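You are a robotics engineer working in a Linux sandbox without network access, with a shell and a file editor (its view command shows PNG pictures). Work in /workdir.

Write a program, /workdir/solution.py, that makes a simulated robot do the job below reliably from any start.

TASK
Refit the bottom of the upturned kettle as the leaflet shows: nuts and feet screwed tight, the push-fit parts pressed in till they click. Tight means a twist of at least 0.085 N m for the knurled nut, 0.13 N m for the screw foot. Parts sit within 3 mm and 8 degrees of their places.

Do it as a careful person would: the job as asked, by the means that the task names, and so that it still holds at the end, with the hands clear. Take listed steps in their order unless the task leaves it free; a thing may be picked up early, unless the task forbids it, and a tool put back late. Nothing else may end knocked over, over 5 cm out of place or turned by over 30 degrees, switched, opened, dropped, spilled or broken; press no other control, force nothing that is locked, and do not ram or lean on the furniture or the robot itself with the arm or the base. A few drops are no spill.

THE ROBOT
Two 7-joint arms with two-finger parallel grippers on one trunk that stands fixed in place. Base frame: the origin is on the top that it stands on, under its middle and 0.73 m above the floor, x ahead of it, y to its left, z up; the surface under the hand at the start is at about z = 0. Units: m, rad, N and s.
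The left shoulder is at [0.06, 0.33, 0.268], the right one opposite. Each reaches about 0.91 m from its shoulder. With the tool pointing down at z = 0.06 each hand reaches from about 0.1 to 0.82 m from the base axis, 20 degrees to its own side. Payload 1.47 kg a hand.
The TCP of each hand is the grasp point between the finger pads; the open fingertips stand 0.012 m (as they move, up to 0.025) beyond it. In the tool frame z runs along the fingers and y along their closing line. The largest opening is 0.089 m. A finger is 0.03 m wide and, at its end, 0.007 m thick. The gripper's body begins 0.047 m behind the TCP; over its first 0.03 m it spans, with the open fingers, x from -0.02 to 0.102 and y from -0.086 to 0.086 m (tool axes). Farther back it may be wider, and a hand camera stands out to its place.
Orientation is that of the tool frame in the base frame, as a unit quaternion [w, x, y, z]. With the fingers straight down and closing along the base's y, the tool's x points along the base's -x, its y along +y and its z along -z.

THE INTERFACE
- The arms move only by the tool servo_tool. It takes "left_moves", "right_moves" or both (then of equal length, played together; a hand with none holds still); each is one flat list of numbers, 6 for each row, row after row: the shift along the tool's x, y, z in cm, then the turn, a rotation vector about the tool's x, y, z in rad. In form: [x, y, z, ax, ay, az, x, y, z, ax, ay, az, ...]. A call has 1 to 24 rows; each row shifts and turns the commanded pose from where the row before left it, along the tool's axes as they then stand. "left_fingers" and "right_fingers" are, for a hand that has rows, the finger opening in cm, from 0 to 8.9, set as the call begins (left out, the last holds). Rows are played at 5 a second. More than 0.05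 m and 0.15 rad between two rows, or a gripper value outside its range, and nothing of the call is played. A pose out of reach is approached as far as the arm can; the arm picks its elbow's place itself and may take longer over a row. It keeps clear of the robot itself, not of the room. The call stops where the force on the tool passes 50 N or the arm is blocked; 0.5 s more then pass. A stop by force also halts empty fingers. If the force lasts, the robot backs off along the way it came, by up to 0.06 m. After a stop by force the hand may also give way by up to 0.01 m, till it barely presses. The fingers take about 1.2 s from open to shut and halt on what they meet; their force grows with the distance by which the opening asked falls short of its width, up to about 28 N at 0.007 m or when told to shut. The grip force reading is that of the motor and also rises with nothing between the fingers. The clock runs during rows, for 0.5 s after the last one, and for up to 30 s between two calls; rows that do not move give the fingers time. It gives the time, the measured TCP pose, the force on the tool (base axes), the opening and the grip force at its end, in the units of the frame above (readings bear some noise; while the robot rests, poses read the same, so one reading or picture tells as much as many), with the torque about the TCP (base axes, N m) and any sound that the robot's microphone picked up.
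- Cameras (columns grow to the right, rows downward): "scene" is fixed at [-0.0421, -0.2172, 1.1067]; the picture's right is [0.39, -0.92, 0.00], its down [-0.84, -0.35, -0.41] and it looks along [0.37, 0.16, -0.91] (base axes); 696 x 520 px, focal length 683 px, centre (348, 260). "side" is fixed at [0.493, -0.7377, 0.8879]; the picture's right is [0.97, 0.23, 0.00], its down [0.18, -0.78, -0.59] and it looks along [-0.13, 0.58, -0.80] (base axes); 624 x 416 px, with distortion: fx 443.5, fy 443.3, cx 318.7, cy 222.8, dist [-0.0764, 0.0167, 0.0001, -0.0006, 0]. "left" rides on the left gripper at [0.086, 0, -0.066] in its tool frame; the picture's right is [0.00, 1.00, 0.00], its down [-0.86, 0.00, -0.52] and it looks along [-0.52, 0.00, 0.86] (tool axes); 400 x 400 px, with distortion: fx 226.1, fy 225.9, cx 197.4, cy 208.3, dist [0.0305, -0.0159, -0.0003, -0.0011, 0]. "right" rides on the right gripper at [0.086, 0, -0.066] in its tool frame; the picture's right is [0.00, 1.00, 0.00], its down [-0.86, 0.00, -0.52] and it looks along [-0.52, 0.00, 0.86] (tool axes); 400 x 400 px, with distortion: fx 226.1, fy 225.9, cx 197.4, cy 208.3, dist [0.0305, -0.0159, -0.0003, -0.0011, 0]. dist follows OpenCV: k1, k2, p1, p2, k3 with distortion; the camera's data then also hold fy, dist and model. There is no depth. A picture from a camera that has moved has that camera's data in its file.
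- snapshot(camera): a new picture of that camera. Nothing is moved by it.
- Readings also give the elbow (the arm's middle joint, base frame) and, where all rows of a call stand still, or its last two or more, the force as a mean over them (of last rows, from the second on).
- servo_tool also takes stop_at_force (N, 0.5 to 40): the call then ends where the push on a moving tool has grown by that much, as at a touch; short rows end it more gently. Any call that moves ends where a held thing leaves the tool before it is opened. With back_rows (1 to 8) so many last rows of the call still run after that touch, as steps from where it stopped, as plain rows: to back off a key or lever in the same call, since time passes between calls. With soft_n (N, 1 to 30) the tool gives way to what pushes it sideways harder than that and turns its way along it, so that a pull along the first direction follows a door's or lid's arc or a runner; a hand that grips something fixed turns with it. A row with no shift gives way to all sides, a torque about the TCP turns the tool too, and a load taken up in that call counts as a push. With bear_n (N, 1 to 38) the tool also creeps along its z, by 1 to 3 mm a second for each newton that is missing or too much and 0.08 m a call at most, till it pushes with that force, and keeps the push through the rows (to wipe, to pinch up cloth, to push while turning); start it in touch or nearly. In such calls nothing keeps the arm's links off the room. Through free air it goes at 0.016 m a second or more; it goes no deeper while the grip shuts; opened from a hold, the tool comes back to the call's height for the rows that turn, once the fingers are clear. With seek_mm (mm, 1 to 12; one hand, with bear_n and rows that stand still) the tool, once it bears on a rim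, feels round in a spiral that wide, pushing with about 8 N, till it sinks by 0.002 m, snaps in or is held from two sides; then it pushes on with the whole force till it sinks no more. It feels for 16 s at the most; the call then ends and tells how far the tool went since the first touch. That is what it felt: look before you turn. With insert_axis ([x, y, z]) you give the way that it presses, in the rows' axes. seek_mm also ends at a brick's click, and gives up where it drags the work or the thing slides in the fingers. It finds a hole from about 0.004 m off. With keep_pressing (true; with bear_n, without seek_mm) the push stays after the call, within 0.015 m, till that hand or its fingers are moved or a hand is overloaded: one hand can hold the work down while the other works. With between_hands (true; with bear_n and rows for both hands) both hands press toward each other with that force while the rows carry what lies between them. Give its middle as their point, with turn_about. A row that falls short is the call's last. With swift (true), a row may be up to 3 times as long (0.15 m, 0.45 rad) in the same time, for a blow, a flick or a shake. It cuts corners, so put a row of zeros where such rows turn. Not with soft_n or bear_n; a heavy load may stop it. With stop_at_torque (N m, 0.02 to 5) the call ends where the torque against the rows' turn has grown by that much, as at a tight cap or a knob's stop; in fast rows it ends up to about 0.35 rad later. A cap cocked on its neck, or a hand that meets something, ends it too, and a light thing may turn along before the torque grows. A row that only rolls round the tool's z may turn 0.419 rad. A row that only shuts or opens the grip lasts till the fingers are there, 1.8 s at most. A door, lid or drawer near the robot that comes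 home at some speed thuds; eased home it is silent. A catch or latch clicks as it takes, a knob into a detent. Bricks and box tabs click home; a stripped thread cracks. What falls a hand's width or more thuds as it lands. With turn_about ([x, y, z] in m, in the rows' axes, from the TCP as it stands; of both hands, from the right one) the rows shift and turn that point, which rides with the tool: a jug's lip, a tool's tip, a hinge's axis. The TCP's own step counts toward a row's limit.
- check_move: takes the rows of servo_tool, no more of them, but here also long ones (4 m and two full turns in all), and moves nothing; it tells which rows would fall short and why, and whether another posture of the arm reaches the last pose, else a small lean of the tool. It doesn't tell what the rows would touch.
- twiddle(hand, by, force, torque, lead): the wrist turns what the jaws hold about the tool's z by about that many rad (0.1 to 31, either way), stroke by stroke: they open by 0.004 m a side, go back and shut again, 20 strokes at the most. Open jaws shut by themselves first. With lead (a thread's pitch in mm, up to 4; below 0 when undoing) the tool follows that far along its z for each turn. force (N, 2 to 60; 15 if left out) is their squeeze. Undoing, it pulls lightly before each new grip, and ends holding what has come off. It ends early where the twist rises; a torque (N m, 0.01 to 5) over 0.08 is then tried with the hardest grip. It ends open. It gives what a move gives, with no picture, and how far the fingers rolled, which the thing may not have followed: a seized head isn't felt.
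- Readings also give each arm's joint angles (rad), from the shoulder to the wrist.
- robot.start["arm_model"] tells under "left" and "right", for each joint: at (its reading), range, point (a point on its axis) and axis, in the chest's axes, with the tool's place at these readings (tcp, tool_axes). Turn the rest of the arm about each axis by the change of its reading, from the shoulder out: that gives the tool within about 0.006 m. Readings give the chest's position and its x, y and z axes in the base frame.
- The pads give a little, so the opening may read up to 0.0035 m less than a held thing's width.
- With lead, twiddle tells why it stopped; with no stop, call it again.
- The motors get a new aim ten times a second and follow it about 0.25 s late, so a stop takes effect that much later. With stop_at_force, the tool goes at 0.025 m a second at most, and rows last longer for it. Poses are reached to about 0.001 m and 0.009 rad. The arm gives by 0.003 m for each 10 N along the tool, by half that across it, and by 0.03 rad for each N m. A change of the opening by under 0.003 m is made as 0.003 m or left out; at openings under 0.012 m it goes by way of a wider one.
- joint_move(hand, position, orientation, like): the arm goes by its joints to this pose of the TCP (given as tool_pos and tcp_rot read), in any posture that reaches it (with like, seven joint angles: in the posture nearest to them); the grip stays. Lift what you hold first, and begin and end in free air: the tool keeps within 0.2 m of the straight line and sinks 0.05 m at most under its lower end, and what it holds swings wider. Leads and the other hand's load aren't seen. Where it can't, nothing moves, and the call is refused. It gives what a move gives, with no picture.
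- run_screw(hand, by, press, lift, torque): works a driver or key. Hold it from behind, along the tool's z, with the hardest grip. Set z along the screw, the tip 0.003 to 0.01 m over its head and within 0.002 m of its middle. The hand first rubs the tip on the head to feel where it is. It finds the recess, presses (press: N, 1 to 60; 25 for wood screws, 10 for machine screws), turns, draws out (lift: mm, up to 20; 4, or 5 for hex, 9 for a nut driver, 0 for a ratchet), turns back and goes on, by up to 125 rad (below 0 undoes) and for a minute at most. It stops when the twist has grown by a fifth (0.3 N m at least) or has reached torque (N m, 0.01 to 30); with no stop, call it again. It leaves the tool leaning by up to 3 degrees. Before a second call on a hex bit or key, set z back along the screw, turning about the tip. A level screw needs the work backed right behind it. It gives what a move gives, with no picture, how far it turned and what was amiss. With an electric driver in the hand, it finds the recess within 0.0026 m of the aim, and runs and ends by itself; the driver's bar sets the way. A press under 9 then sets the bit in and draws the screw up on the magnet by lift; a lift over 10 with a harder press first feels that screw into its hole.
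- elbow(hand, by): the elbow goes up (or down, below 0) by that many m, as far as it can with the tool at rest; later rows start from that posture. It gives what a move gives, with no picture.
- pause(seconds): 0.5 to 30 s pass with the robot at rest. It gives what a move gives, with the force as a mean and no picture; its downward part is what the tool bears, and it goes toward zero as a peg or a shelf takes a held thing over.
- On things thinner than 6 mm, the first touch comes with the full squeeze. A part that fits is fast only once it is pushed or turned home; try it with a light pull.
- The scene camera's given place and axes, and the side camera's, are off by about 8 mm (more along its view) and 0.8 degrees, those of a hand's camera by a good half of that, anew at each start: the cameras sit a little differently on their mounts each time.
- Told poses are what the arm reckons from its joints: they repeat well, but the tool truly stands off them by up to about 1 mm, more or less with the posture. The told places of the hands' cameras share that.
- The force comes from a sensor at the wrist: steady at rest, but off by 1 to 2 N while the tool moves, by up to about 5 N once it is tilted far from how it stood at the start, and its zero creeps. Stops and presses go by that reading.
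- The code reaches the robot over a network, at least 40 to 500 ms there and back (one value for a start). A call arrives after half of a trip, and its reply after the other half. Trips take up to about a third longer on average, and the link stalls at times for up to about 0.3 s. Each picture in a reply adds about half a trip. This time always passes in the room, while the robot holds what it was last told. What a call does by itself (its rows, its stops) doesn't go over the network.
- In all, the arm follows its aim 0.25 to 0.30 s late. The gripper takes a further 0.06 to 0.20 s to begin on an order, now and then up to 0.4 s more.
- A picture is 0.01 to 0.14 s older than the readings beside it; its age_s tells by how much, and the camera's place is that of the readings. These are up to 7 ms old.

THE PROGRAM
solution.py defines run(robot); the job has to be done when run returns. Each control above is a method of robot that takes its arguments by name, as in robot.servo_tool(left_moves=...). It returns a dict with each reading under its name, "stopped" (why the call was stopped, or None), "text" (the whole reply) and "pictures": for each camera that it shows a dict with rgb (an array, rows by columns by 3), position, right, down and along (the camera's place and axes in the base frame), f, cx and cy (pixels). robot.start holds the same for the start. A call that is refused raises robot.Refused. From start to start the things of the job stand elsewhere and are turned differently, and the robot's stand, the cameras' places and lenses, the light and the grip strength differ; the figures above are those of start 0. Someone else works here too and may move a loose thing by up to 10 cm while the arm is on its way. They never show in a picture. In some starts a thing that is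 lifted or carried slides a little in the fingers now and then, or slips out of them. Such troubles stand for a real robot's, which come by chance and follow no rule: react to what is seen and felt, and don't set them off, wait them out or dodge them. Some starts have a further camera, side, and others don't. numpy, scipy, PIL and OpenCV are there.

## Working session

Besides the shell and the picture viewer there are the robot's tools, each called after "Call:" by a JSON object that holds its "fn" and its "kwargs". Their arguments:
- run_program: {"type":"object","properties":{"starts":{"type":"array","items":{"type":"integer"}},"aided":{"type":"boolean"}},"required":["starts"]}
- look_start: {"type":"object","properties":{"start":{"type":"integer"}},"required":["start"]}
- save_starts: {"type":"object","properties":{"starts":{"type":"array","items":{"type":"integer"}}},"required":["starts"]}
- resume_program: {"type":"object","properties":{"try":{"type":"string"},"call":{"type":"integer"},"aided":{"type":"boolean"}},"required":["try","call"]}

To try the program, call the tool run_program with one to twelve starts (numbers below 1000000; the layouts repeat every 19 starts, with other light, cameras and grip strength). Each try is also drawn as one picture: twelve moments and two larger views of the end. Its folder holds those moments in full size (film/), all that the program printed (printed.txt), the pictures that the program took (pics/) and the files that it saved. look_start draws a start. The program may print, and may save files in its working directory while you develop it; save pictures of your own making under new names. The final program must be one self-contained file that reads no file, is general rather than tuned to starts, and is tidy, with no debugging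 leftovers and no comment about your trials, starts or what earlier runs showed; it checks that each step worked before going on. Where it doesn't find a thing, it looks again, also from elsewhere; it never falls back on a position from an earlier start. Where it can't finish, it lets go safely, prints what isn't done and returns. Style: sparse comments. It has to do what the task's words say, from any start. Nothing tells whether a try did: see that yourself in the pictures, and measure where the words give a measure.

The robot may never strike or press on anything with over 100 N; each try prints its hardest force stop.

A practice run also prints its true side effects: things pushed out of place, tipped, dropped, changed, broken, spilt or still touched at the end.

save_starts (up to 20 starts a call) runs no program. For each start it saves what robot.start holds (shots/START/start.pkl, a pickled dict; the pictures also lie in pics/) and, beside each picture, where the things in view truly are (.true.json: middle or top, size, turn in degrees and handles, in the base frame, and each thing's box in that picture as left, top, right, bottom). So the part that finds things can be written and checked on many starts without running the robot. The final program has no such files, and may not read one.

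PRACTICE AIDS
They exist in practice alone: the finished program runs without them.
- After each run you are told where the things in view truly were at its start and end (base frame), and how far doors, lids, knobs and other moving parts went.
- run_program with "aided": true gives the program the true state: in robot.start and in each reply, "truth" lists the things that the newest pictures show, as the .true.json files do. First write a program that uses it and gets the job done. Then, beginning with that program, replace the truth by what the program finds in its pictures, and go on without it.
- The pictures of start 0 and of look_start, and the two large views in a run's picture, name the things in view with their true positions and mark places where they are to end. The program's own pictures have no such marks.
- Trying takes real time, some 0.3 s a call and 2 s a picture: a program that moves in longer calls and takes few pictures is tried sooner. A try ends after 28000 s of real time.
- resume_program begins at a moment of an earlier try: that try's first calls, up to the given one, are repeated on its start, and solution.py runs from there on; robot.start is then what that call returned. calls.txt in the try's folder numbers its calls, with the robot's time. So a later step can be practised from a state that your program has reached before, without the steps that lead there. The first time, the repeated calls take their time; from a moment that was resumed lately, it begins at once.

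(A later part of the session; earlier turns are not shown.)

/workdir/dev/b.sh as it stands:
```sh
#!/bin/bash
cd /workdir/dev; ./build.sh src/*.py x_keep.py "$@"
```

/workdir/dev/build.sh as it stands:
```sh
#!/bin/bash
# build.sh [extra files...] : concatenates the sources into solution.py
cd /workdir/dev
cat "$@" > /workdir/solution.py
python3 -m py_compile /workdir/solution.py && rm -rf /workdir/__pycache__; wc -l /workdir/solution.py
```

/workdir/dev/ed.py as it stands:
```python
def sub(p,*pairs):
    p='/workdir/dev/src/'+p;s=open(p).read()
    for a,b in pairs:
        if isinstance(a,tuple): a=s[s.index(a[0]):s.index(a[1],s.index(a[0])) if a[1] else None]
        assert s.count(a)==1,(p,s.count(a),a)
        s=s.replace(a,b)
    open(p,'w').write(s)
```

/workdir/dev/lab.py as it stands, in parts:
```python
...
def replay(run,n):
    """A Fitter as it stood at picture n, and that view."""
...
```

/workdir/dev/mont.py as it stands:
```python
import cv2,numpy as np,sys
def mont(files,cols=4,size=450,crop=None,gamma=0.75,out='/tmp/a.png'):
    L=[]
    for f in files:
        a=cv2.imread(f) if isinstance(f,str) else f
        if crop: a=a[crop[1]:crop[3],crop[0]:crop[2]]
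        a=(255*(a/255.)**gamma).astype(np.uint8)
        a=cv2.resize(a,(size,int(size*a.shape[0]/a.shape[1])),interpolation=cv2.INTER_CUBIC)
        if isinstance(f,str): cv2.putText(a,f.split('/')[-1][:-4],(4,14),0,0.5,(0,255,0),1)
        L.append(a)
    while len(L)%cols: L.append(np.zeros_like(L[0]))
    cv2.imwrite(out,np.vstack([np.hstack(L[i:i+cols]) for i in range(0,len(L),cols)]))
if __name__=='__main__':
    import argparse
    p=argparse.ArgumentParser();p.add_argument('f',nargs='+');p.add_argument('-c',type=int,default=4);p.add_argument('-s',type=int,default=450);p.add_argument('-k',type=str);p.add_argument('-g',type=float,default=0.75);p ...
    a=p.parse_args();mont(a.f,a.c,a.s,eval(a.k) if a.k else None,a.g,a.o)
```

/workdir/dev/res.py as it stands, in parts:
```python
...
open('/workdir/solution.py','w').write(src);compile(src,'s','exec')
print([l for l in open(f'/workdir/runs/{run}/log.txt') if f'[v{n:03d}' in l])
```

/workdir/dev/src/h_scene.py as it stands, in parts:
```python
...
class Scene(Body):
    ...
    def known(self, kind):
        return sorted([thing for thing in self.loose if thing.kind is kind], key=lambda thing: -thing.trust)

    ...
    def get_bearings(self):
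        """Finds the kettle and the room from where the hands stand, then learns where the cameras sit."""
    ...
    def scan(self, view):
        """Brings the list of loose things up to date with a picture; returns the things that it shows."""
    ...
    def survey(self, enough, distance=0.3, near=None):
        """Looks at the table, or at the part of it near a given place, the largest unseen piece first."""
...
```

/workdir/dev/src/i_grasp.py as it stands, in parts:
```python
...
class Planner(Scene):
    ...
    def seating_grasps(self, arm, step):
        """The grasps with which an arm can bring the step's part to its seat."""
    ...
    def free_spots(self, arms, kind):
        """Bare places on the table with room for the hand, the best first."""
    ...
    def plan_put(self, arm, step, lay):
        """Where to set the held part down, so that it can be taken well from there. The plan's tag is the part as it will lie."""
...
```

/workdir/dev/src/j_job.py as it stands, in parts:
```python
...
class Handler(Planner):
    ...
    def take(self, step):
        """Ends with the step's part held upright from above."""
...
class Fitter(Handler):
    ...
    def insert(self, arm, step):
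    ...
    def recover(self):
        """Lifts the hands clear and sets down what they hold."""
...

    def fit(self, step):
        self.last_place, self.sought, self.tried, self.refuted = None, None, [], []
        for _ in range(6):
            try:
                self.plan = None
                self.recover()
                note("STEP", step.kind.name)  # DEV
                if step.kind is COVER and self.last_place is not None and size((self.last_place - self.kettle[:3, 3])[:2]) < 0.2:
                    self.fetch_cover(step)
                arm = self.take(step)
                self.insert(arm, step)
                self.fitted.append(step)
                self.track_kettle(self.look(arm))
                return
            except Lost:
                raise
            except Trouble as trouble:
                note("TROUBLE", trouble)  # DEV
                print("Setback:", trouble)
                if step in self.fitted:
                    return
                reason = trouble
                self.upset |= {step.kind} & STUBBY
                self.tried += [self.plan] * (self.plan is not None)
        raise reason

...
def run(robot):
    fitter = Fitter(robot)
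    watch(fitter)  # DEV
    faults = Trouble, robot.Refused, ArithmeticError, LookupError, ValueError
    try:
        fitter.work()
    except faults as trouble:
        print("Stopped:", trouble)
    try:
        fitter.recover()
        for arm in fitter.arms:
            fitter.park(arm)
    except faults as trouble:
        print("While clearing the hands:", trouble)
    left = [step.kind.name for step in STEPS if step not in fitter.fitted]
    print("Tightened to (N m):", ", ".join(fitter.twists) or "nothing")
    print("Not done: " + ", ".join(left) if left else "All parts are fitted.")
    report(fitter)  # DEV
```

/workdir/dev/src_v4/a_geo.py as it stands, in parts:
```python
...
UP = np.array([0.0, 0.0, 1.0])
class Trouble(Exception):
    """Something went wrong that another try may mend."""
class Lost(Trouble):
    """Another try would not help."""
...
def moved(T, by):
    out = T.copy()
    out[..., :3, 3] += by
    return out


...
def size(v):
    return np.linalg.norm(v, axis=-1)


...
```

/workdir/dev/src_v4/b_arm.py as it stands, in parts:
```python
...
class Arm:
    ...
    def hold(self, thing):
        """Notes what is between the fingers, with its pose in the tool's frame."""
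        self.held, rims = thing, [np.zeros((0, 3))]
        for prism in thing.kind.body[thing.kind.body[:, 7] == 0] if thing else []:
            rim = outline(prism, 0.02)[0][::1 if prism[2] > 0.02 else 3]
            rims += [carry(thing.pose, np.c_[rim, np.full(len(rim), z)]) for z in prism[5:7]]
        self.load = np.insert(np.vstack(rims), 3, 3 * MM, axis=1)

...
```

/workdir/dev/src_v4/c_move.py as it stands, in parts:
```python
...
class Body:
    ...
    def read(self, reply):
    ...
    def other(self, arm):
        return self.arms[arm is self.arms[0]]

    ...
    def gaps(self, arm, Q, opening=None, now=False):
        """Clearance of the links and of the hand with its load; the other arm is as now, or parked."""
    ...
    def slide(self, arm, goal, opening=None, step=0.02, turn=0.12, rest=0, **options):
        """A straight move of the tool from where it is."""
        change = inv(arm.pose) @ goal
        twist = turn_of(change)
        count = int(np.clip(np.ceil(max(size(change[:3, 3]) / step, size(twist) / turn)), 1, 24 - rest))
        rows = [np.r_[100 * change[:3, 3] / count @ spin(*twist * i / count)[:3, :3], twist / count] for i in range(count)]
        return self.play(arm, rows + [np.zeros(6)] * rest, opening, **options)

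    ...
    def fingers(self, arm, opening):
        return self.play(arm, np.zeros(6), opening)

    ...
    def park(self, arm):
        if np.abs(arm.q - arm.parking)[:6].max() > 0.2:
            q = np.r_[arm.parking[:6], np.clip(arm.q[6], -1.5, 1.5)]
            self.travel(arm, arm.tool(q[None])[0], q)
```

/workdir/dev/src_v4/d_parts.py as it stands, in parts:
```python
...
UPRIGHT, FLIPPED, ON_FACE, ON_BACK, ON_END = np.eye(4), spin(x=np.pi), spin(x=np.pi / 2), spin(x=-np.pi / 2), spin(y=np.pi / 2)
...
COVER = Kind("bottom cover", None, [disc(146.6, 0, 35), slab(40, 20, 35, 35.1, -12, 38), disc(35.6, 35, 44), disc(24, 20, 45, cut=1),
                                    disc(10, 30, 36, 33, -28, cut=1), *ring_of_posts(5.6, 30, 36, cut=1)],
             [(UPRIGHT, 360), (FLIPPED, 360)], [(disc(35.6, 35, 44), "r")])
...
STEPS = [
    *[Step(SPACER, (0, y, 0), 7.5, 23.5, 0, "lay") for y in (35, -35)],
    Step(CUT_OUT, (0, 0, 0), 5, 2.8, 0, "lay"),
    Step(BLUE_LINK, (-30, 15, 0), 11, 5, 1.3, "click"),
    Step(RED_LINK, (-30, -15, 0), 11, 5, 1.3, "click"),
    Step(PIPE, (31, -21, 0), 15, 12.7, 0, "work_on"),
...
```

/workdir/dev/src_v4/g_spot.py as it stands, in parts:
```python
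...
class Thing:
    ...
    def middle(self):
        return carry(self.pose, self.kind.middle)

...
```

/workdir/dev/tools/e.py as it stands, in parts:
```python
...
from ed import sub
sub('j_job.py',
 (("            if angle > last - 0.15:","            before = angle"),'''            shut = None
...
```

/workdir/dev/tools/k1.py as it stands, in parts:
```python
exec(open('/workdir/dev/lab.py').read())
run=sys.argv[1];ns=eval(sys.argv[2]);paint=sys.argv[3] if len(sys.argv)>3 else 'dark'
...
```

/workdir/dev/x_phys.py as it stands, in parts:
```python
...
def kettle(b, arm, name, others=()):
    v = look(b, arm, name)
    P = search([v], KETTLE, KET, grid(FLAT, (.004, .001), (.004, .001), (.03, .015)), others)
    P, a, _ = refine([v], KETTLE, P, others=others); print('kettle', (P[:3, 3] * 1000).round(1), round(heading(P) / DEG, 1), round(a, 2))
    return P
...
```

```bash
cd /workdir && cp dev/final_v4.py solution.py; sed -n 210,260p dev/src/i_grasp.py; sed -n 140,235p dev/src/h_scene.py; cat dev/lab.py
```

```text
    def free_spots(self, arms, kind):
        """Bare places on the table with room for the hand, the best first."""
        radius = size(kind.extent[:2]) / 2
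        tall = self.room + [(self.kettle, KETTLE_HULL)] + [(at(*arm.base), shape(disc(150, 0, 300))) for arm in self.arms]
        column = self.cells[:, None] + UP * np.array([[0.01], [0.15]])
        roomy = clearance(tall, column, 0.0, 0.16)
        around = clearance([thing.solid for thing in self.loose], column[:, :1], radius, 0.06)
        bare = np.array([self.bare[size(self.cells - cell) < radius + 0.022].all() for cell in self.cells])
        cost = 1.5 * size((self.cells - arms[0].pose[:3, 3])[:, :2]) - 7 * roomy - 14 * around
        cost += sum(5 * np.maximum(np.abs(size(self.cells - arm.base) - 0.38) - 0.08, 0) for arm in arms)
        cost += 3 * (~bare | (np.abs(self.cells[:, 1]) + radius > 0.54)) + 9 * (around < 0.02) + 9 * (roomy < 0.05 + radius)
        spots = []
        for _ in range(6):
            spots.append((self.cells[cost.argmin()], cost.min()))
            cost = cost + 9 * (size(self.cells - spots[-1][0]) < 0.07)
        return spots

    def onward_costs(self, step, places, resting):
        """What it costs to take a part again from each place."""
        if resting[2, 2] > 0.97:
            options = [(arm, grasp) for arm in self.arms for grasp in self.seating_grasps(arm, step)[:4 if step.kind.period else 1]]
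        else:
            grasps = sorted(moving_grasps(Thing(step.kind, resting, 1), True), key=lambda grasp: grasp.cost)
            options = [(arm, grasp) for arm in self.arms for grasp in grasps[:3]]
        costs, loads = np.full(len(places), 15.0), [arm.load for arm in self.arms]
        for arm, grasp in options:
            arm.load = arm.load[:0]
            for plan in self.plans([arm], places @ resting @ grasp.pose, min(grasp.width + 0.012, 0.0885)):
                costs[plan.tag] = min(costs[plan.tag], plan.cost + grasp.cost)
        self.arms[0].load, self.arms[1].load = loads
        return costs if step.kind.period or abs(resting[2, 2]) < 0.97 else np.repeat(costs.reshape(-1, 12).min(1), 12)

    def plan_put(self, arm, step, lay):
        """Where to set the held part down, so that it can be taken well from there. The plan's tag is the part as it will lie."""
        held = arm.held
        resting = held.kind.resting(lay)
        tool = resting @ inv(held.pose)
        drop = max(PAD_GAP - 0.7 * MM - carry(tool, [(x, 0, fingertip(held.width)) for x in (-PAD, PAD)])[:, 2].min(), 0)
        spots = self.free_spots([arm] if self.seating_grasps(arm, step) else [arm, self.other(arm)], held.kind)
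        places = np.array([at(*spot[:2], 0, yaw) for spot, _ in spots for yaw in ROUND[::2]])
        costs = np.repeat([cost for _, cost in spots], 12) + self.onward_costs(step, places, resting)
        things = [Thing(held.kind, place @ resting, 0.6) for place in places]
        plans = self.plans([arm], moved(places @ tool, drop * UP), min(held.width + 0.012, 0.0885), costs, things)
        if not plans:
            raise Trouble("no place to set the %s down" % held.kind.name)
        return self.cheapest(plans)
            if len(views) >= 4:
                kettle, agree, lens = fit_lens(views, fits)
                note("LENS", arm.name, (lens[:3, 3] / MM).round(2), (turn_of(lens) / DEG).round(2), (kettle[:3, 3] / MM).round(2), round(heading(kettle) / DEG, 2), round(agree, 2))  # DEV
                if agree > 0.5:
                    self.kettle, arm.lens = kettle, lens
                    return views
        raise Trouble("the %s camera does not show the kettle well" % arm.name)

    def table_mask(self, view):
        """The pixels in which nothing hides the table."""
        standing = [(self.kettle, KETTLE_HULL), (self.leaflet @ LEAFLET_LEAN, LEAFLET), (self.leaflet, shape(slab(160, 430, 0, 2, 78)))]
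        hidden = view.shadow(view.screens + view.robot + view.held, 5) | view.shadow(CAMERA_STAND + standing, 3)
        rows, columns = np.indices(hidden.shape)
        points = view.on_level(np.dstack([columns, rows]), 0).reshape(hidden.shape + (3,))
        for wall in self.walls:
            hidden |= carry(inv(wall), points)[..., 0] > -0.004
        return ~hidden & (size(points - view.pose[:3, 3]) < 0.62)

    def well_seen(self, view, points):
        way = view.pose[:3, 3] - points
        return view.holds(view.project(points), 14) & (size(way) < 0.43) & (way[:, 2] > 0.66 * size(way))

    def in_reach(self, points):
        reach = np.minimum(*[size((points - arm.base)[:, :2]) for arm in self.arms])
        free = clearance(self.room + [(self.kettle, KETTLE_BULK)], (points * (1, 1, 0) + 0.005 * UP)[:, None], 0.0)
        return (reach > 0.085) & (reach < 0.72) & (points[:, 0] > -0.005) & (free > 0.004)

    def scan(self, view):
        """Brings the list of loose things up to date with a picture; returns the things that it shows."""
        clear = self.table_mask(view)
        if clear.mean() < 0.04:
            return []
        found = self.scan_cover(view, clear)
        clear &= ~view.shadow([thing.solid for thing in self.known(COVER)], 4)
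        if clear.mean() < 0.02:
            return found
        evidence = Evidence(view, clear)
        bare = np.float32(evidence.filled < -0.5)
        pixels, shown = view.project(self.cells), self.well_seen(view, self.cells)
        shown &= sample(cv2.erode(np.float32(clear), np.ones((7, 7))), pixels) > 0.5
        self.seen |= shown
        self.bare[shown] = sample(cv2.blur(bare, (11, 11)), pixels[shown]) > 0.85

        def gone(thing):
            """Whether bare table shows in its place, or this picture should show it better than the one that did."""
            spots, distance = view.project(thing.filling()), size(thing.middle - view.pose[:3, 3])
            if thing.kind is COVER or distance > 0.45:
                return False
            open_share, bare_share = (np.mean(sample(mask, spots) * view.holds(spots, 8)) for mask in (np.float32(clear), bare))
            return bare_share > 0.7 or open_share > 0.99 and thing.trust < 0.45 * min(1, 0.2 / distance)

        covers = [thing.solid for thing in self.known(COVER)]
        earlier = [thing for thing in self.loose if not gone(thing) and (thing.kind is COVER or clearance(covers, thing.middle[None, None], 0.0)[0] > 0)]
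        for thing in evidence.things(self.sought):
            distance = size(thing.middle - view.pose[:3, 3])
            thing.trust *= min(1, 0.2 / distance)
            thing.evidence = [evidence] if distance < CLOSE else []
            thing.doubtful = thing.trust < 0.16
            if thing.doubtful and (thing.kind is not self.sought or any(size(thing.middle - place) < 0.015 for place in self.refuted)):
                continue
            if not self.in_reach(thing.middle[None])[0]:
                continue
            same = [old for old in earlier if confusable(old, thing)]
            plain = thing.trust > 0.4 or thing.trust > 0.22 and all(old.kind is thing.kind for old in same)
            if thing.evidence and plain or all(thing.weight > old.weight for old in same):
                earlier = [old for old in earlier if old not in same]
                found.append(thing)
        self.loose = earlier + [thing for thing in found if thing not in earlier]
        note("scan", [(t.kind.name, (t.middle / MM).round().tolist(), round(float(t.trust), 2)) for t in found])  # DEV
        return found

    def scan_cover(self, view, clear):
        if any(step.kind is COVER for step in self.fitted) or any(arm.held and arm.held.kind is COVER for arm in self.arms):
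            return []

        def share_shown(pose):
            rim = view.project(carry(pose, np.c_[0.07 * np.cos(ROUND), 0.07 * np.sin(ROUND), 0.035 + 0 * ROUND]))
            return np.mean(sample(np.float32(clear), rim) * view.holds(rim))

        pose, agree = spot_cover(view, clear)
        cover = Thing(COVER, pose, agree * share_shown(pose) * (agree > 0.5))
        if self.sought is COVER:
            fallen, trust = spot_fallen_cover(view, [old.pose for old in self.known(COVER)] + leaning_guesses(view, clear))
            if trust > agree * (cover.trust > 0.15):
                cover = Thing(COVER, fallen, trust)
        cover.expected = True
        for old in self.known(COVER):
            if cover.trust > 0.35 or cover.trust > old.trust or (share_shown(old.pose) > 0.55 and apart(old.pose, cover.pose) > 0.02):
                self.loose.remove(old)
        if cover.trust < 0.15 or self.known(COVER):
            return []
        self.loose.append(cover)
        return [cover]

    def survey(self, enough, distance=0.3, near=None):
        """Looks at the table, or at the part of it near a given place, the largest unseen piece first."""
import os;os.environ.setdefault('OMP_NUM_THREADS','1');os.environ.setdefault('OPENBLAS_NUM_THREADS','1')
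import glob,pickle,time,sys,json
for _f in sorted(glob.glob('/workdir/dev/src/*.py')): exec(compile(open(_f).read(),_f,'exec'))
sys.path.insert(0,'/workdir/dev')
from mont import mont
def load(f): return pickle.load(open(f,'rb'))
CAL0=dict(zip(('left','right'),load('/workdir/dev/cal0.pkl')))
class Snap: pass
def state(p):
    st=p['state'];h=min(('left','right'),key=lambda h:size(np.array(st[h+'_tool_pos'])-p['position']));a=Snap();w,x,y,z=st[h+'_tcp_rot']
    a.name=h;a.pose=at(*st[h+'_tool_pos']);a.pose[:3,:3]=Rotation.from_quat([x,y,z,w]).as_matrix();a.opening=min(st[h+'_gripper_width'],.0889);return a
def view0(f,cal=CAL0):
    p=load(f);a=state(p);v=View(p,cal[a.name],hand_solids(a));v.arm=a;return v
def draw(v,items,zoom=3,crop=None,centre=None):
    im=cv2.resize(np.uint8(v.rgb[:,:,::-1]),None,fx=zoom,fy=zoom,interpolation=cv2.INTER_CUBIC);allp=[]
    for k,(pose,body) in enumerate(items):
        uv=v.project(carry(pose,shown_edges(v,body,pose,[o for j,o in enumerate(items) if j!=k])[0]));allp.append(uv)
        for u in uv: cv2.circle(im,tuple(int(a*16) for a in (u+.5)*zoom-.5),13,[(0,255,0),(0,255,255),(255,0,255)][k%3],-1,cv2.LINE_AA,4)
    if crop:
        if centre is None: centre=(allp[0].min(0)+allp[0].max(0))/2 if len(allp[0]) else (200,200)
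        c=np.clip(centre,crop/2,400-crop/2).astype(int)-crop//2; im=im[c[1]*zoom:(c[1]+crop)*zoom,c[0]*zoom:(c[0]+crop)*zoom]
    return im
KET=at(0.40485,-0.12038,0.1547,-np.pi/2)
def show(T): return f'{(T[:3,3]*1000).round(2)} yaw {heading(T)/DEG:.2f}'
STARTS=list(range(19))+[19,22,27,1008,5003]
def sviews(i):
    s=load(f'/workdir/shots/{i}/start.pkl');out=[]
    for h in('left','right'):
        p=dict(s['pictures'][h]);p['state']=s;a=state(p);v=View(p,screens=hand_solids(a));v.arm=a;out.append(v)
    return out
def rview(run,n,lens=None):
    p=load(f'/workdir/runs/{run}/v{n:03d}.pkl');h=p['hand'];st=p['state']
    class R: pass
    r=R();r.start=dict(st);r.start['arm_model']=ARM_MODEL(run)
    b=Scene(r);arm=b.arms[h=='right'];arm.lens=p['lens'] if lens is None else lens[h]
    v=b.view(arm,p);v.truth=p['truth'];v.body=b;return v
def ARM_MODEL(run):
    return load('/workdir/shots/0/start.pkl')['arm_model']
RUNS=[f'032_start{i}' for i in (3,4,5,7,8,10,12,14,15,16,17,18)]
def scene_of(run): return load(f'/workdir/runs/{run}/scene.pkl')
def nviews(run): return len(glob.glob(f'/workdir/runs/{run}/v*.pkl'))
def sv(run,n,sc=None):
    sc=sc or scene_of(run);v=rview(run,n,sc['lens']);b=v.body
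    b.kettle,b.leaflet,b.walls,b.room=sc['kettle'],sc['leaflet'],sc['walls'],sc['room'];return v
def note(*a): print(*a) if os.environ.get('V') else None
def called(*a): pass
def keep(*a): pass
KN={k.name:k for k in KINDS+[COVER]}
np.set_printoptions(precision=3,suppress=True,linewidth=170)
def replay(run,n):
    """A Fitter as it stood at picture n, and that view."""
    p=load(f'/workdir/runs/{run}/v{n:03d}.pkl');sc=p['scene']
    class R: pass
    r=R();r.start=dict(p['state']);r.start['arm_model']=ARM_MODEL(run)
    f=f'/workdir/runs/{run}/model.pkl'
    if os.path.exists(f): r.start['arm_model']=load(f)
    b=Fitter(r);b.kettle,b.leaflet,b.walls,b.room,b.bare=sc['kettle'],sc['leaflet'],sc['walls'],sc['room'],sc['bare']
    b.fitted=STEPS[:sc['fitted']];b.loose=[Thing(KN[k],T,t) for k,T,t in sc['loose']]
    for a,q in zip(b.arms,sc['parking']): a.lens=sc['lens'][a.name];a.parking=q
    arm=b.arms[p['hand']=='right']
    if sc['held']: t=Thing(KN[sc['held'][0]],sc['held'][1],1);t.width=sc['held'][2];arm.hold(t)
    v=b.view(arm,p);v.truth=p['truth'];return b,v
def tdesc(t): return f"{t.kind.name} {(t.middle*1000).round()} z{t.pose[2,:3].round(0)} {t.trust:.2f}"
```

```bash
cd /workdir && sed -n 108,165p dev/src/i_grasp.py; cat > /tmp/pp.py <<'E'
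exec(open('/workdir/dev/lab.py').read())
step=[s for s in STEPS if s.kind is COVER][0]
for s in 215,217,219,221,225,226,227,228:
    run=f'086_start{s}'
    log=open(f'/workdir/runs/{run}/log.txt').read().split('\n')
    i=[k for k,l in enumerate(log) if ' shown ' in l][0]
    n=int([l for l in log[i:] if '[v' in l][0].split('[v')[1][:3])
    b,v=replay(run,n);arm=v.arm
    sg=bool(b.seating_grasps(arm,step))
    spots=b.free_spots([arm] if sg else [arm,b.other(arm)],COVER)
    print(s,arm.name,sg,b.kettle[:2,3],[(p[:2].round(2).tolist(),round(float(c),1)) for p,c in spots], [t.middle.round(2) for t in b.known(COVER)])
    t=time.time()
    try: p=b.plan_put(arm,step,UPRIGHT);print('   ok',p.tag.middle,round(p.cost,1),round(time.time()-t))
    except Trouble as e: print('   ',e)
E
python3 /tmp/pp.py
```

```text
                yield Grasp(middle @ at(aside, 0, fingertip(0.031) - deep) @ DOWN, 0.031, 8 * abs(slope) + 100 * abs(aside) - 600 * deep)


class Planner(Scene):
    def __init__(self, robot):
        super().__init__(robot)
        self.seating = {}
        self.tried = []
        self.stay = 1.5

    def fine_gap(self, poses, opening):
        """How far the hand keeps from everything but the table under its fingers."""
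        near = [thing.solid for thing in self.loose if size(poses[:, :3, 3] - thing.middle).min() < 0.2 and not thing.open_above]
        solids = self.room + near + [(self.kettle, KETTLE_BULK), (self.kettle, self.assembly())]
        fingers, palm = finger_balls(opening), palm_balls(opening)
        return np.minimum(clearance(solids, carry(poses, fingers[:, :3]), fingers[:, 3], 0.01),
                          clearance(solids + [TABLE], carry(poses, palm[:, :3]), palm[:, 3] + 0.004, 0.01))

    def plans(self, arms, goals, opening, costs=None, tags=None):
        """Plans for those tool poses that can be reached, straight down or along the fingers."""
        goals = np.array(goals)
        gaps = self.fine_gap(goals, opening)
        free = np.flatnonzero(gaps > 0.3 * MM)
        leaning = free[goals[free, 2, 2] > -0.98]
        index, ways = np.r_[free, leaning], np.vstack([np.tile(UP, (len(free), 1)), -goals[leaning, :3, 2]])
        if not len(index):
            return []
        goals, gaps, rise = goals[index], gaps[index], np.full(len(index), 0.05)
        for _ in range(12):
            cramped = self.hand_gap(arms[0], moved(goals, ways * rise[:, None]), opening) < 0.012
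            rise += 0.01 * cramped
            if not cramped.any():
                break
        for share in 0.12, 0.3, 0.5, 0.75:
            gaps = np.minimum(gaps, self.fine_gap(moved(goals, ways * rise[:, None] * share), opening))
        keep = np.flatnonzero(~cramped & (gaps > 0.3 * MM))
        hovers = moved(goals, ways * rise[:, None])
        out = []
        for arm in arms if len(keep) else []:
            for k, q, cost in zip(keep, *self.postures(arm, hovers[keep], opening, [goals[keep]])):
                cost += 400 * max(0.0055 - gaps[k], 0) + 8 * rise[k] + (0 if costs is None else costs[index[k]])
                cost += sum(3 for old in self.tried if old.arm is arm and apart(old.goal, goals[k]) < 0.025 and size(turn_of(inv(old.goal) @ goals[k])) < 0.5)
                if np.isfinite(cost):
                    out.append(Plan(cost, arm, goals[k], hovers[k], q, opening, index[k] if tags is None else tags[index[k]]))
        return out

    def stands_at(self, arm, pose):
        return apart(arm.pose, pose) < 0.016 and size(turn_of(inv(arm.pose) @ pose)) < 0.22

    def cheapest(self, plans):
        """The best plan; one whose hover pose the hand already has counts for more."""
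        return min(filter(None, plans), key=lambda plan: plan.cost - self.stay * self.stands_at(plan.arm, plan.hover), default=None)

    def seat_plans(self, arms, step, grasp):
        """Plans to bring a part in this grasp to its seat, at each turn that suits it."""
        yaws = np.arange(0, 2 * np.pi - 0.01, step.kind.period or 15 * DEG)
        return self.plans(arms, [self.kettle @ step.seat @ at(yaw=yaw) @ grasp.pose for yaw in yaws], grasp.width + 0.006)

215 right True [ 0.454 -0.07 ] [([0.66, -0.3], -0.8), ([0.3, 0.36], 0.8), ([0.38, -0.4], 1.3), ([0.46, -0.4], 1.3), ([0.34, -0.46], 1.4), ([0.42, -0.46], 1.4)] []
   ok [ 0.66  -0.3    0.022] 1.1 2
217 right True [ 0.343 -0.018] [([0.3, -0.34], 2.1), ([0.0, -0.56], 2.5), ([0.08, -0.56], 2.5), ([0.26, 0.46], 3.5), ([0.2, 0.52], 3.7), ([0.66, 0.28], 3.7)] []
   ok [ 0.3   -0.34   0.022] 6.0 3
219 left True [0.455 0.03 ] [([0.34, -0.32], 0.2), ([0.58, -0.24], 0.3), ([0.4, -0.36], 0.4), ([0.66, -0.2], 0.4), ([0.54, -0.3], 0.5), ([0.48, -0.34], 0.5)] []
   ok [ 0.34  -0.32   0.022] 2.4 2
221 left True [ 0.455 -0.07 ] [([0.38, -0.42], 3.4), ([0.32, -0.48], 3.5), ([0.24, -0.5], 3.6), ([0.42, -0.48], 3.7), ([0.18, -0.54], 3.8), ([0.1, -0.56], 3.9)] []
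    no place to set the bottom cover down
225 left True [ 0.456 -0.069] [([0.52, -0.36], 3.3), ([0.48, -0.42], 3.6), ([0.3, -0.48], 3.6), ([0.4, -0.46], 3.6), ([0.6, -0.38], 3.7), ([0.22, -0.5], 3.8)] []
    no place to set the bottom cover down
226 left True [ 0.405 -0.12 ] [([0.56, -0.38], 3.6), ([0.22, -0.5], 3.6), ([0.52, -0.44], 3.8), ([0.16, -0.54], 3.8), ([0.28, -0.54], 3.9), ([0.46, -0.5], 3.9)] []
    no place to set the bottom cover down
227 left True [ 0.355 -0.07 ] [([0.48, -0.34], 3.3), ([0.56, -0.3], 3.3), ([0.54, -0.38], 3.7), ([0.48, -0.42], 3.7), ([0.18, -0.54], 4.1), ([0.54, -0.46], 4.1)] []
    no place to set the bottom cover down
228 right True [ 0.405 -0.12 ] [([0.42, -0.4], 1.3), ([0.5, -0.4], 1.3), ([0.36, -0.44], 1.4), ([0.46, -0.46], 1.4), ([0.4, -0.5], 1.5), ([0.32, -0.52], 1.5)] []
   ok [ 0.5   -0.4    0.022] 3.2 3
```

```bash
cd /workdir && python3 - <<'E'
import sys; sys.path.insert(0,'dev')
from ed import sub
sub('i_grasp.py',
('''9 * (around < 0.02) + 9 * (roomy < 0.05 + radius)
''','''9 * (around < 0.02) + 9 * (roomy < 0.05 + radius)
        cost += 20 * ((around < 0.005) | (roomy < 0.02 + radius)) + 60 * (size(self.cells - arms[0].base) > 0.72)
'''))
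sub('j_job.py',
('''    def fit(self, step):
''','''    def set_down(self, arm):
        """Lowers what the hand holds till it touches, and lets go there."""
        top = arm.pose
        for _ in range(25):
            if self.gaps(arm, arm.q[None], now=True)[0][0] < 0.015:
                break
            if self.slide(arm, moved(arm.pose, -UP * 0.02), step=0.004, stop_at_force=3)["stopped"]:
                self.fingers(arm, arm.held.width + 0.011)
                arm.hold(None)
                break
        self.slide(arm, top)

    def clear_hands(self):
        try:
            self.recover()
        except Trouble as trouble:
            print("Setback:", trouble)
        for arm in self.arms:
            if arm.held:
                self.set_down(arm)
        for arm in self.arms:
            self.park(arm)

    def fit(self, step):
'''),
('''        fitter.recover()
        for arm in fitter.arms:
            fitter.park(arm)
''','''        fitter.clear_hands()
'''))
E
python3 /tmp/pp.py
```

```text
215 right True [ 0.454 -0.07 ] [([0.66, -0.3], -0.8), ([0.38, -0.4], 1.3), ([0.46, -0.4], 1.3), ([0.34, -0.46], 1.4), ([0.42, -0.46], 1.4), ([0.5, -0.46], 1.4)] []
   ok [ 0.66  -0.3    0.022] 1.1 3
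217 right True [ 0.343 -0.018] [([0.3, -0.34], 2.1), ([0.0, -0.56], 2.5), ([0.08, -0.56], 2.5), ([0.3, -0.34], 11.1), ([0.26, -0.42], 11.4), ([0.0, -0.56], 11.5)] []
   ok [ 0.3   -0.34   0.022] 6.0 3
219 left True [0.455 0.03 ] [([0.34, -0.32], 0.2), ([0.26, 0.46], 2.1), ([0.34, -0.32], 9.2), ([0.26, 0.46], 11.1), ([0.14, -0.14], 11.1), ([0.24, -0.04], 11.2)] []
   ok [ 0.34  -0.32   0.022] 2.4 4
221 left True [ 0.455 -0.07 ] [([0.14, 0.14], 11.4), ([0.2, 0.18], 11.6), ([0.32, 0.4], 11.6), ([0.14, 0.14], 20.4), ([0.2, 0.18], 20.6), ([0.32, 0.4], 20.6)] []
   ok [0.32  0.4   0.022] 16.1 4
225 left True [ 0.456 -0.069] [([0.48, 0.38], 11.3), ([0.44, 0.32], 11.4), ([0.48, 0.38], 20.3), ([0.44, 0.32], 20.4), ([0.48, 0.38], 29.3), ([0.44, 0.32], 29.4)] []
   ok [0.44  0.32  0.022] 13.3 3
226 left True [ 0.405 -0.12 ] [([0.44, 0.34], 20.6), ([0.44, 0.34], 29.6), ([0.04, -0.14], 31.0), ([0.48, 0.4], 31.4), ([0.08, -0.08], 31.5), ([0.0, -0.08], 31.5)] []
   ok [ 0.08  -0.08   0.022] 37.8 3
227 left True [ 0.355 -0.07 ] [([0.14, 0.14], 8.7), ([0.14, 0.14], 17.7), ([0.14, 0.14], 26.7), ([0.44, 0.46], 31.3), ([0.06, 0.14], 31.6), ([0.52, 0.48], 31.7)] []
    no place to set the bottom cover down
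228 right True [ 0.405 -0.12 ] [([0.42, -0.4], 1.3), ([0.5, -0.4], 1.3), ([0.36, -0.44], 1.4), ([0.46, -0.46], 1.4), ([0.4, -0.5], 1.5), ([0.32, -0.52], 1.5)] []
   ok [ 0.5   -0.4    0.022] 3.2 2
```

```bash
cd /workdir && cat runs/084_start215/printed.txt; grep -n -i "force\|stop" runs/084_start215/calls.txt | head; head -5 runs/084_start215/calls.txt; for s in 217 225; do grep -A14 " fetch " runs/086_start$s/log.txt | cut -c1-130; done
```

```text
Tightened to (N m): knurled nut 0.15, knurled nut 0.16, screw foot 0.26, screw foot 0.26, screw foot 0.24
All parts are fitted.
1 2.5 s joint_move
2 3.9 s pause
3 4.2 s snapshot
4 7.0 s joint_move
5 8.3 s pause
  145.6   72 fetch left False 3.53 [ 0.14  0.56 -0.82] [ 1.61  0.4  -0.4   1.55 -0.19  1.73 -0.81]
  190.2   82 pick width 34.8 of 35.0 off [-0.12  0.04 -0.48]
  191.5   84 [v018 left real 549 cpu 126]
  194.0   85 draw 4 [ 0.  -0.4 -1. ]
  196.1   86 draw 9 [-0.5 -0.1 -1.1]
  198.1   87 draw 14 [-0.2 -0.1 -0.9]
  200.4   88 draw 19 [-0.3 -0.4 -1.2]
  202.4   89 draw 24 [-0.3 -0.2 -0.9]
  204.6   90 draw 29 [-0.1 -0.7 -1.2]
  206.6   91 draw 34 [-0.4 -0.5 -0.8]
  208.7   92 draw 39 [ 0.  -0.7 -0.8]
  210.1   93 hand over [0.34 0.16 0.35 0.49 0.02 3.51] -5.24 [ 0.69 -0.45  0.    1.88 -0.11  1.67  1.17] [0.31 0.17 0.   2.06 1.46
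  228.8  100 [v019 right real 601 cpu 133]
  228.8  100 shown [ 0.1  0.4 -0.2] [ 0.3 -0.1  0. ] 0.81
  238.2  106 pick width 35.5 of 35.6 off [-0.58 -0.21 -0.42]
  156.2   85 fetch right False 3.57 [-0.29  0.28 -0.92] [ 0.29 -0.02  0.    2.01  0.37  1.37  1.44]
  201.3   96 pick width 34.9 of 35.0 off [ 0.03  0.25 -0.15]
  202.4   98 [v020 right real 590 cpu 137]
  204.5   99 draw 4 [-0.2 -0.3 -1.1]
  206.4  100 draw 9 [-0.3  0.1 -1. ]
  208.3  101 draw 14 [-0.1  0.  -0.8]
  210.4  102 draw 19 [-0.1  0.2 -0.8]
  212.3  103 draw 24 [-0.2  0.1 -0.6]
  214.1  104 draw 29 [ 0.   0.3 -0.8]
  216.0  105 draw 34 [-0.4  0.2 -0.7]
  217.9  106 draw 39 [ 0.   0.  -0.7]
  219.4  107 hand over [ 0.43 -0.14  0.43 -0.12  2.43  2.4 ] -5.09 [ 0.29 -0.58  0.35  1.96 -0.22  1.28 -2.37] [ 0.24 -0.09  0.   
  240.3  118 [v021 left real 635 cpu 142]
  240.3  118 shown [ 0.8  0.4 -1.8] [ 0.5 -0.1 -0. ] 0.77
  248.4  124 pick width 35.3 of 35.6 off [-0.19 -0.43  0.36]
```

```bash
cd /workdir && python3 - <<'E'
import sys; sys.path.insert(0,'dev')
from ed import sub
sub('i_grasp.py',
('60 * (size(self.cells - arms[0].base) > 0.72)','60 * (np.abs(size(self.cells - arms[0].base) - 0.48) > 0.24)'),
('cost = cost + 9 * (size(self.cells - spots[-1][0]) < 0.07)','cost = cost + 60 * (size(self.cells - spots[-1][0]) < 0.07)'))
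E
python3 /tmp/pp.py | cut -c1-200
echo "--- only the parts that are left at the cover's step"
sed 's/^    sg=bool/    b.loose=[t for t in b.loose if t.kind in (FOOT,PADDLE,VENT,HOLDER)];b.bare|=np.array([0.1<c[0]<0.6 and abs(c[1])<0.45 for c in b.cells])\&False\n    sg=bool/' /tmp/pp.py > /tmp/pp2.py; python3 /tmp/pp2.py | grep "^   "
```

```text
215 right True [ 0.454 -0.07 ] [([0.66, -0.3], -0.8), ([0.38, -0.4], 1.3), ([0.46, -0.4], 1.3), ([0.34, -0.46], 1.4), ([0.42, -0.46], 1.4), ([0.5, -0.46], 1.4)] []
   ok [ 0.66  -0.3    0.022] 1.1 3
217 right True [ 0.343 -0.018] [([0.3, -0.34], 2.1), ([0.14, -0.56], 11.6), ([0.16, 0.14], 20.2), ([0.38, -0.32], 20.5), ([0.34, -0.4], 31.3), ([0.28, -0.44], 31.5)] []
   ok [ 0.3   -0.34   0.022] 6.0 3
219 left True [0.455 0.03 ] [([0.34, -0.32], 0.2), ([0.28, 0.46], 2.3), ([0.14, -0.14], 11.1), ([0.24, -0.04], 11.2), ([0.26, -0.34], 12.3), ([0.48, 0.5], 20.4)] []
   ok [ 0.34  -0.32   0.022] 2.4 2
221 left True [ 0.455 -0.07 ] [([0.32, 0.4], 11.6), ([0.48, 0.4], 20.8), ([0.0, -0.14], 31.1), ([0.1, 0.08], 31.4), ([0.04, -0.08], 31.5), ([0.36, 0.46], 31.6)] []
   ok [0.32  0.4   0.022] 16.1 2
225 left True [ 0.456 -0.069] [([0.48, 0.38], 11.3), ([0.44, 0.32], 11.4), ([0.06, -0.14], 31.1), ([0.52, 0.44], 31.4), ([0.0, -0.1], 31.5), ([0.0, -0.18], 31.5)] []
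   ok [0.44  0.32  0.022] 13.3 3
226 left True [ 0.405 -0.12 ] [([0.44, 0.34], 20.6), ([0.04, -0.14], 31.0), ([0.48, 0.4], 31.4), ([0.08, -0.08], 31.5), ([0.0, -0.08], 31.5), ([0.0, -0.2], 31.6)] []
   ok [ 0.08  -0.08   0.022] 37.8 2
227 left True [ 0.355 -0.07 ] [([0.44, 0.46], 31.3), ([0.52, 0.48], 31.7), ([0.0, -0.16], 31.7), ([0.36, 0.36], 31.7), ([0.4, 0.52], 31.8), ([0.36, 0.24], 31.9)] []
   ok [0.36  0.24  0.022] 33.8 2
228 right True [ 0.405 -0.12 ] [([0.42, -0.4], 1.3), ([0.5, -0.4], 1.3), ([0.36, -0.44], 1.4), ([0.46, -0.46], 1.4), ([0.4, -0.5], 1.5), ([0.32, -0.52], 1.5)] []
   ok [ 0.5   -0.4    0.022] 3.2 3
--- only the parts that are left at the cover's step
   ok [ 0.66  -0.3    0.022] 1.1 3
   ok [ 0.32  -0.32   0.022] 4.9 4
   ok [ 0.34  -0.32   0.022] 2.4 2
   ok [0.22  0.1   0.022] 4.8 2
   ok [0.44  0.36  0.022] 4.1 2
   ok [0.42  0.32  0.022] 6.3 2
   ok [0.36  0.36  0.022] 4.1 2
   ok [ 0.5   -0.4    0.022] 3.2 3
```

```bash
cd /workdir && grep -n "\[v0\| plan " runs/086_start225/log.txt | head -18 | cut -c1-90; python3 dev/res.py 086_start225 11 "b.fitted = STEPS[:12]; b.loose = [t for t in b.loose if t.kind in (FOOT, PADDLE, VENT, HOLDER)]
place = min((a.pose[:3, 3] for a in b.arms), key=lambda p: p[2]); note('place', place, STEPS[12].kind.name)
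def recover(old=b.recover):
    if b.last_place is None and len(b.fitted) == 12: b.last_place = place
    old()
b.recover = recover
try:
    for step in STEPS[12:]: b.fit(step)
finally:
    for l in LOG:
        if any(k in l for k in ('caught', 'fetch', 'shown', 'place', 'draw')): print(l[:110])"
```

```text
1:    3.5    3 [v001 left real 3 cpu 1]
2:    7.3    6 [v002 right real 5 cpu 1]
4:   16.6   10 [v003 left real 18 cpu 4]
6:   24.9   14 [v004 left real 25 cpu 5]
8:   30.1   18 [v005 left real 31 cpu 6]
10:   35.9   21 [v006 left real 37 cpu 7]
13:   42.8   25 [v007 right real 43 cpu 8]
15:   50.3   29 [v008 right real 49 cpu 9]
17:   59.5   33 [v009 right real 56 cpu 9]
19:   65.6   36 [v010 right real 64 cpu 10]
36:   88.2   41 [v011 left real 127 cpu 26]
39:   95.0   45 [v012 left real 133 cpu 26]
42:  102.5   48 [v013 left real 138 cpu 27]
44:  102.5   48 plan bottom cover right cost 2.08 0.57 lean 0 final [ 499.  -357.1   22. ]
45:  109.2   52 [v014 right real 145 cpu 28]
47:  117.1   57 [v015 right real 150 cpu 28]
49:  117.1   57 plan bottom cover right cost 1.85 0.57 lean 0 final [ 501.2 -358.9   22. ]
51:  126.7   65 [v016 right real 158 cpu 29]
['   88.2   41 [v011 left real 127 cpu 26]\n']
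```

Call:
{"fn": "resume_program", "kwargs": {"try": "084_start225", "call": 1028, "aided": false}}

```text
start 225: the program ran to its end; ended at 2241 s after 386 calls; force stops 0; side effects: none; picture: runs/087_start225/film.png
truly, at the start (base frame, m): thermal cut-out middle [0.633, -0.035, 0.007], turned -3.0 degrees; kettle control middle [0.51, 0.181, 0.015], turned 2.0 degrees; ceramic spacer middle [0.601, -0.204, 0.007], turned 136.0 degrees; ceramic spacer middle [0.337, 0.384, 0.007], turned 79.0 degrees; steam pipe middle [0.241, 0.124, 0.013], turned -115.0 degrees; coupler seal middle [0.204, -0.326, 0.006], turned -67.0 degrees; bottom cover middle [0.5, -0.36, 0.022], turned 19.0 degrees; knurled nut middle [0.586, 0.009, 0.006], turned 171.0 degrees; knurled nut middle [0.442, 0.187, 0.006], turned -133.0 degrees; red link middle [0.316, -0.137, 0.006], turned -67.0 degrees; blue link middle [0.177, 0.035, 0.006], turned 32.0 degrees; pilot light middle [0.215, -0.072, 0.006], turned 96.0 degrees; switch arm middle [0.524, 0.079, 0.005], turned 49.0 degrees; switch paddle middle [0.294, -0.08, 0.006], turned -143.0 degrees; screw foot middle [0.319, 0.036, 0.007], turned -34.0 degrees; screw foot middle [0.291, -0.039, 0.007], turned 7.0 degrees
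truly, at the end (base frame, m): thermal cut-out middle [0.455, -0.068, 0.161], turned -8.0 degrees; kettle control middle [0.456, -0.068, 0.182], turned -90.0 degrees; ceramic spacer middle [0.42, -0.068, 0.161], turned 144.0 degrees; steam pipe middle [0.433, -0.099, 0.167], turned -160.0 degrees; coupler seal middle [0.456, -0.068, 0.177], turned -103.0 degrees; bottom cover middle [0.456, -0.068, 0.177], turned -90.0 degrees; knurled nut middle [0.42, -0.068, 0.177], turned 107.0 degrees; red link middle [0.44, -0.038, 0.166], turned 91.0 degrees; blue link middle [0.47, -0.038, 0.166], turned 91.0 degrees; pilot light middle [0.477, -0.099, 0.166], turned 31.0 degrees; switch arm middle [0.455, -0.132, 0.167], turned -90.0 degrees; switch paddle middle [0.455, -0.158, 0.179], turned -1.0 degrees; screw foot middle [0.455, -0.007, 0.197], turned -49.0 degrees; screw foot middle [0.508, -0.099, 0.197], turned 74.0 degrees; screw foot middle [0.402, -0.099, 0.197], turned -86.0 degrees; vent cap middle [0.428, -0.101, 0.193], turned 103.0 degrees
 1562.5    4 place [ 0.4644 -0.1363  0.2971] bottom cover
 1577.5   16 caught 0.6 [ 527.2 -106.2  129.7] [ 0.91 -0.41  0.02] 0.81
 1577.5   16 fetch right False 3.49 [-0.03 -0.12 -0.99] [ 0.51  0.22  0.    1.65 -0.1   1.35  2.52]
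 1620.2   26 draw 4 [-0.5  0.1 -0.7]
 1622.1   27 draw 9 [-2.   0.8 -1.4]
 1624.0   28 draw 14 [ 0.  -0.5  0.2]
 1625.9   29 draw 19 [-0.3 -0.1 -1.1]
 1627.8   30 draw 24 [-0.4 -0.3 -1.1]
 1629.6   31 draw 29 [-0.2 -0.2 -1. ]
 1631.5   32 draw 34 [-0.3 -0.2 -0.9]
 1633.4   33 draw 39 [-0.4 -0.4 -0.9]
 1651.6   41 shown [ 0.3 -0.2 -0.9] [ 0.2 -0.2 -0. ] 0.77
Tightened to (N m): screw foot 0.23, screw foot 0.29, screw foot 0.22
All parts are fitted.
sim 2241 real 2498 cpu 174 seeks 2
```

View /workdir/runs/087_start225/film.png

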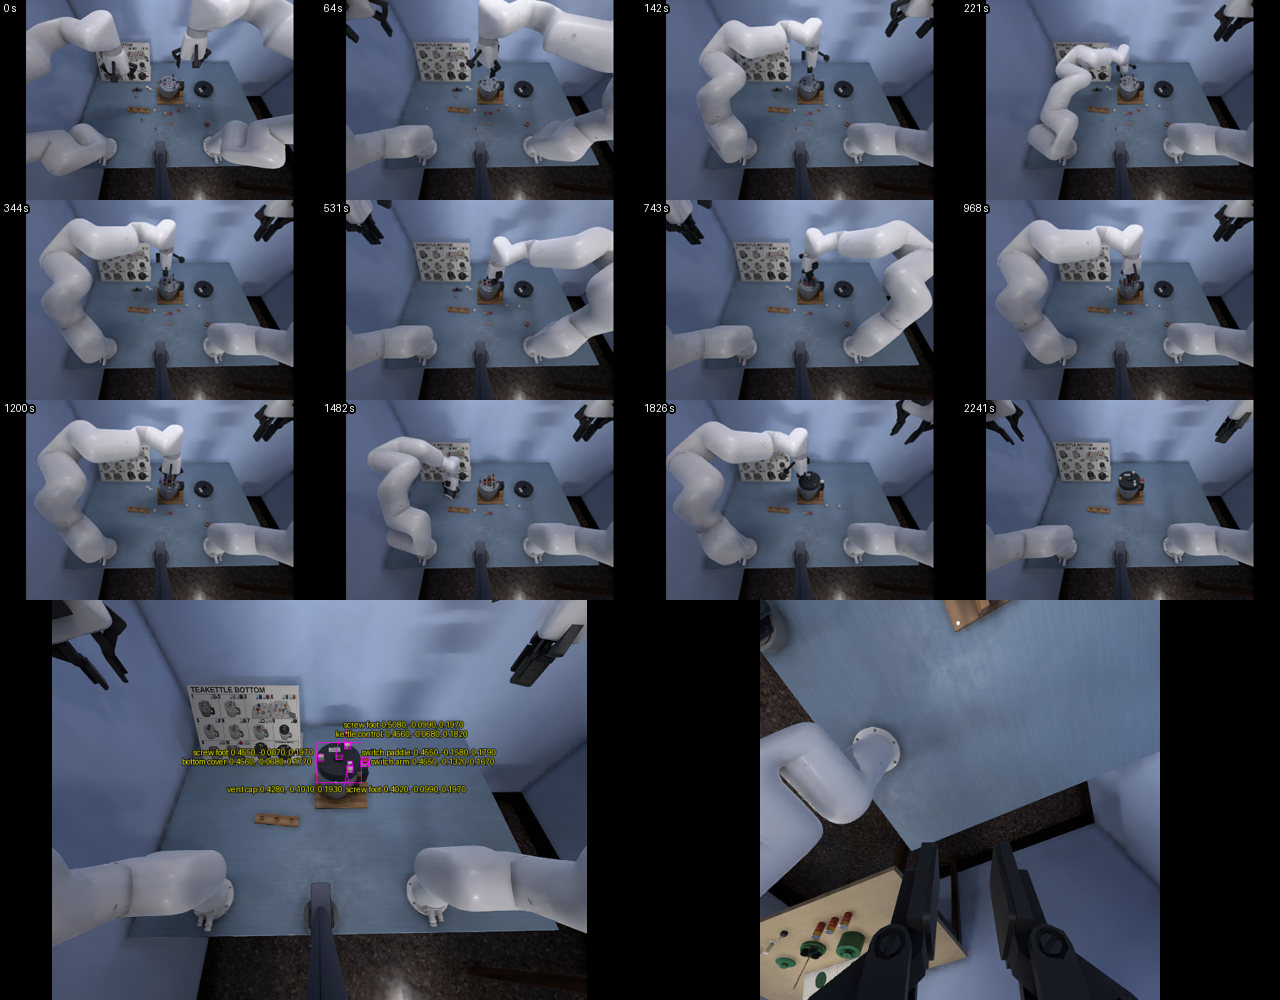

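```bash
cd /workdir; cat > dev/x_down.py <<'E'
def work(self):
    for view in self.get_bearings(): self.scan(view)
    self.survey(self.complete)
    step = [s for s in STEPS if s.kind is COVER][0]
    arm = self.take(step)
    self.slide(arm, moved(arm.pose, UP * 0.12))
    def put(*a): raise Trouble('no place (forced)')
    self.put = put
    raise Lost('test of the last resort')
Fitter.work = work
E
dev/b.sh x_down.py
```

```text
2687 /workdir/solution.py
```

Call:
{"fn": "run_program", "kwargs": {"starts": [221], "aided": true}}

```text
start 221: the program ran to its end; ended at 137 s after 66 calls; force stops 0; side effects: none; picture: runs/088_start221/film.png
truly, at the start (base frame, m): thermal cut-out middle [0.315, -0.139, 0.007], turned -117.0 degrees; kettle control middle [0.508, 0.16, 0.015], turned 108.0 degrees; ceramic spacer middle [0.334, -0.197, 0.007], turned -112.0 degrees; ceramic spacer middle [0.655, -0.045, 0.007], turned -161.0 degrees; steam pipe middle [0.527, 0.226, 0.013], turned 148.0 degrees; coupler seal middle [0.506, -0.307, 0.006], turned -95.0 degrees; bottom cover middle [0.631, -0.155, 0.022], turned -92.0 degrees; knurled nut middle [0.474, 0.041, 0.006], turned -73.0 degrees; knurled nut middle [0.211, -0.055, 0.006], turned -60.0 degrees; red link middle [0.172, -0.184, 0.006], turned -133.0 degrees; blue link middle [0.273, 0.054, 0.006], turned -58.0 degrees; pilot light middle [0.384, 0.053, 0.006], turned -69.0 degrees; switch arm middle [0.435, 0.275, 0.005], turned -57.0 degrees; switch paddle middle [0.296, -0.233, 0.006], turned 171.0 degrees; screw foot middle [0.252, -0.316, 0.007], turned 10.0 degrees; screw foot middle [0.285, -0.03, 0.007], turned -112.0 degrees
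truly, at the end (base frame, m): thermal cut-out middle [0.315, -0.139, 0.007], turned -117.0 degrees; kettle control middle [0.508, 0.16, 0.015], turned 108.0 degrees; ceramic spacer middle [0.334, -0.197, 0.007], turned -112.0 degrees; ceramic spacer middle [0.655, -0.045, 0.007], turned -161.0 degrees; steam pipe middle [0.527, 0.226, 0.013], turned 148.0 degrees; coupler seal middle [0.506, -0.307, 0.006], turned -95.0 degrees; bottom cover middle [0.631, -0.155, 0.022], turned -87.0 degrees; knurled nut middle [0.211, -0.055, 0.006], turned -60.0 degrees; red link middle [0.172, -0.184, 0.006], turned -133.0 degrees; blue link middle [0.273, 0.054, 0.006], turned -58.0 degrees; pilot light middle [0.384, 0.053, 0.006], turned -69.0 degrees; switch arm middle [0.435, 0.275, 0.005], turned -57.0 degrees; switch paddle middle [0.296, -0.233, 0.006], turned 171.0 degrees; screw foot middle [0.252, -0.316, 0.007], turned 10.0 degrees; screw foot middle [0.285, -0.03, 0.007], turned -112.0 degrees; screw foot middle [0.22, -0.208, 0.007], turned 147.0 degrees
Stopped: test of the last resort
Setback: no place (forced)
Tightened to (N m): nothing
Not done: ceramic spacer, ceramic spacer, thermal cut-out, blue link, red link, steam pipe, pilot light, kettle control, knurled nut, knurled nut, coupler seal, switch arm, bottom cover, screw foot, screw foot, screw foot, switch paddle, vent cap
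sim 136 real 129 cpu 39 seeks 0
```

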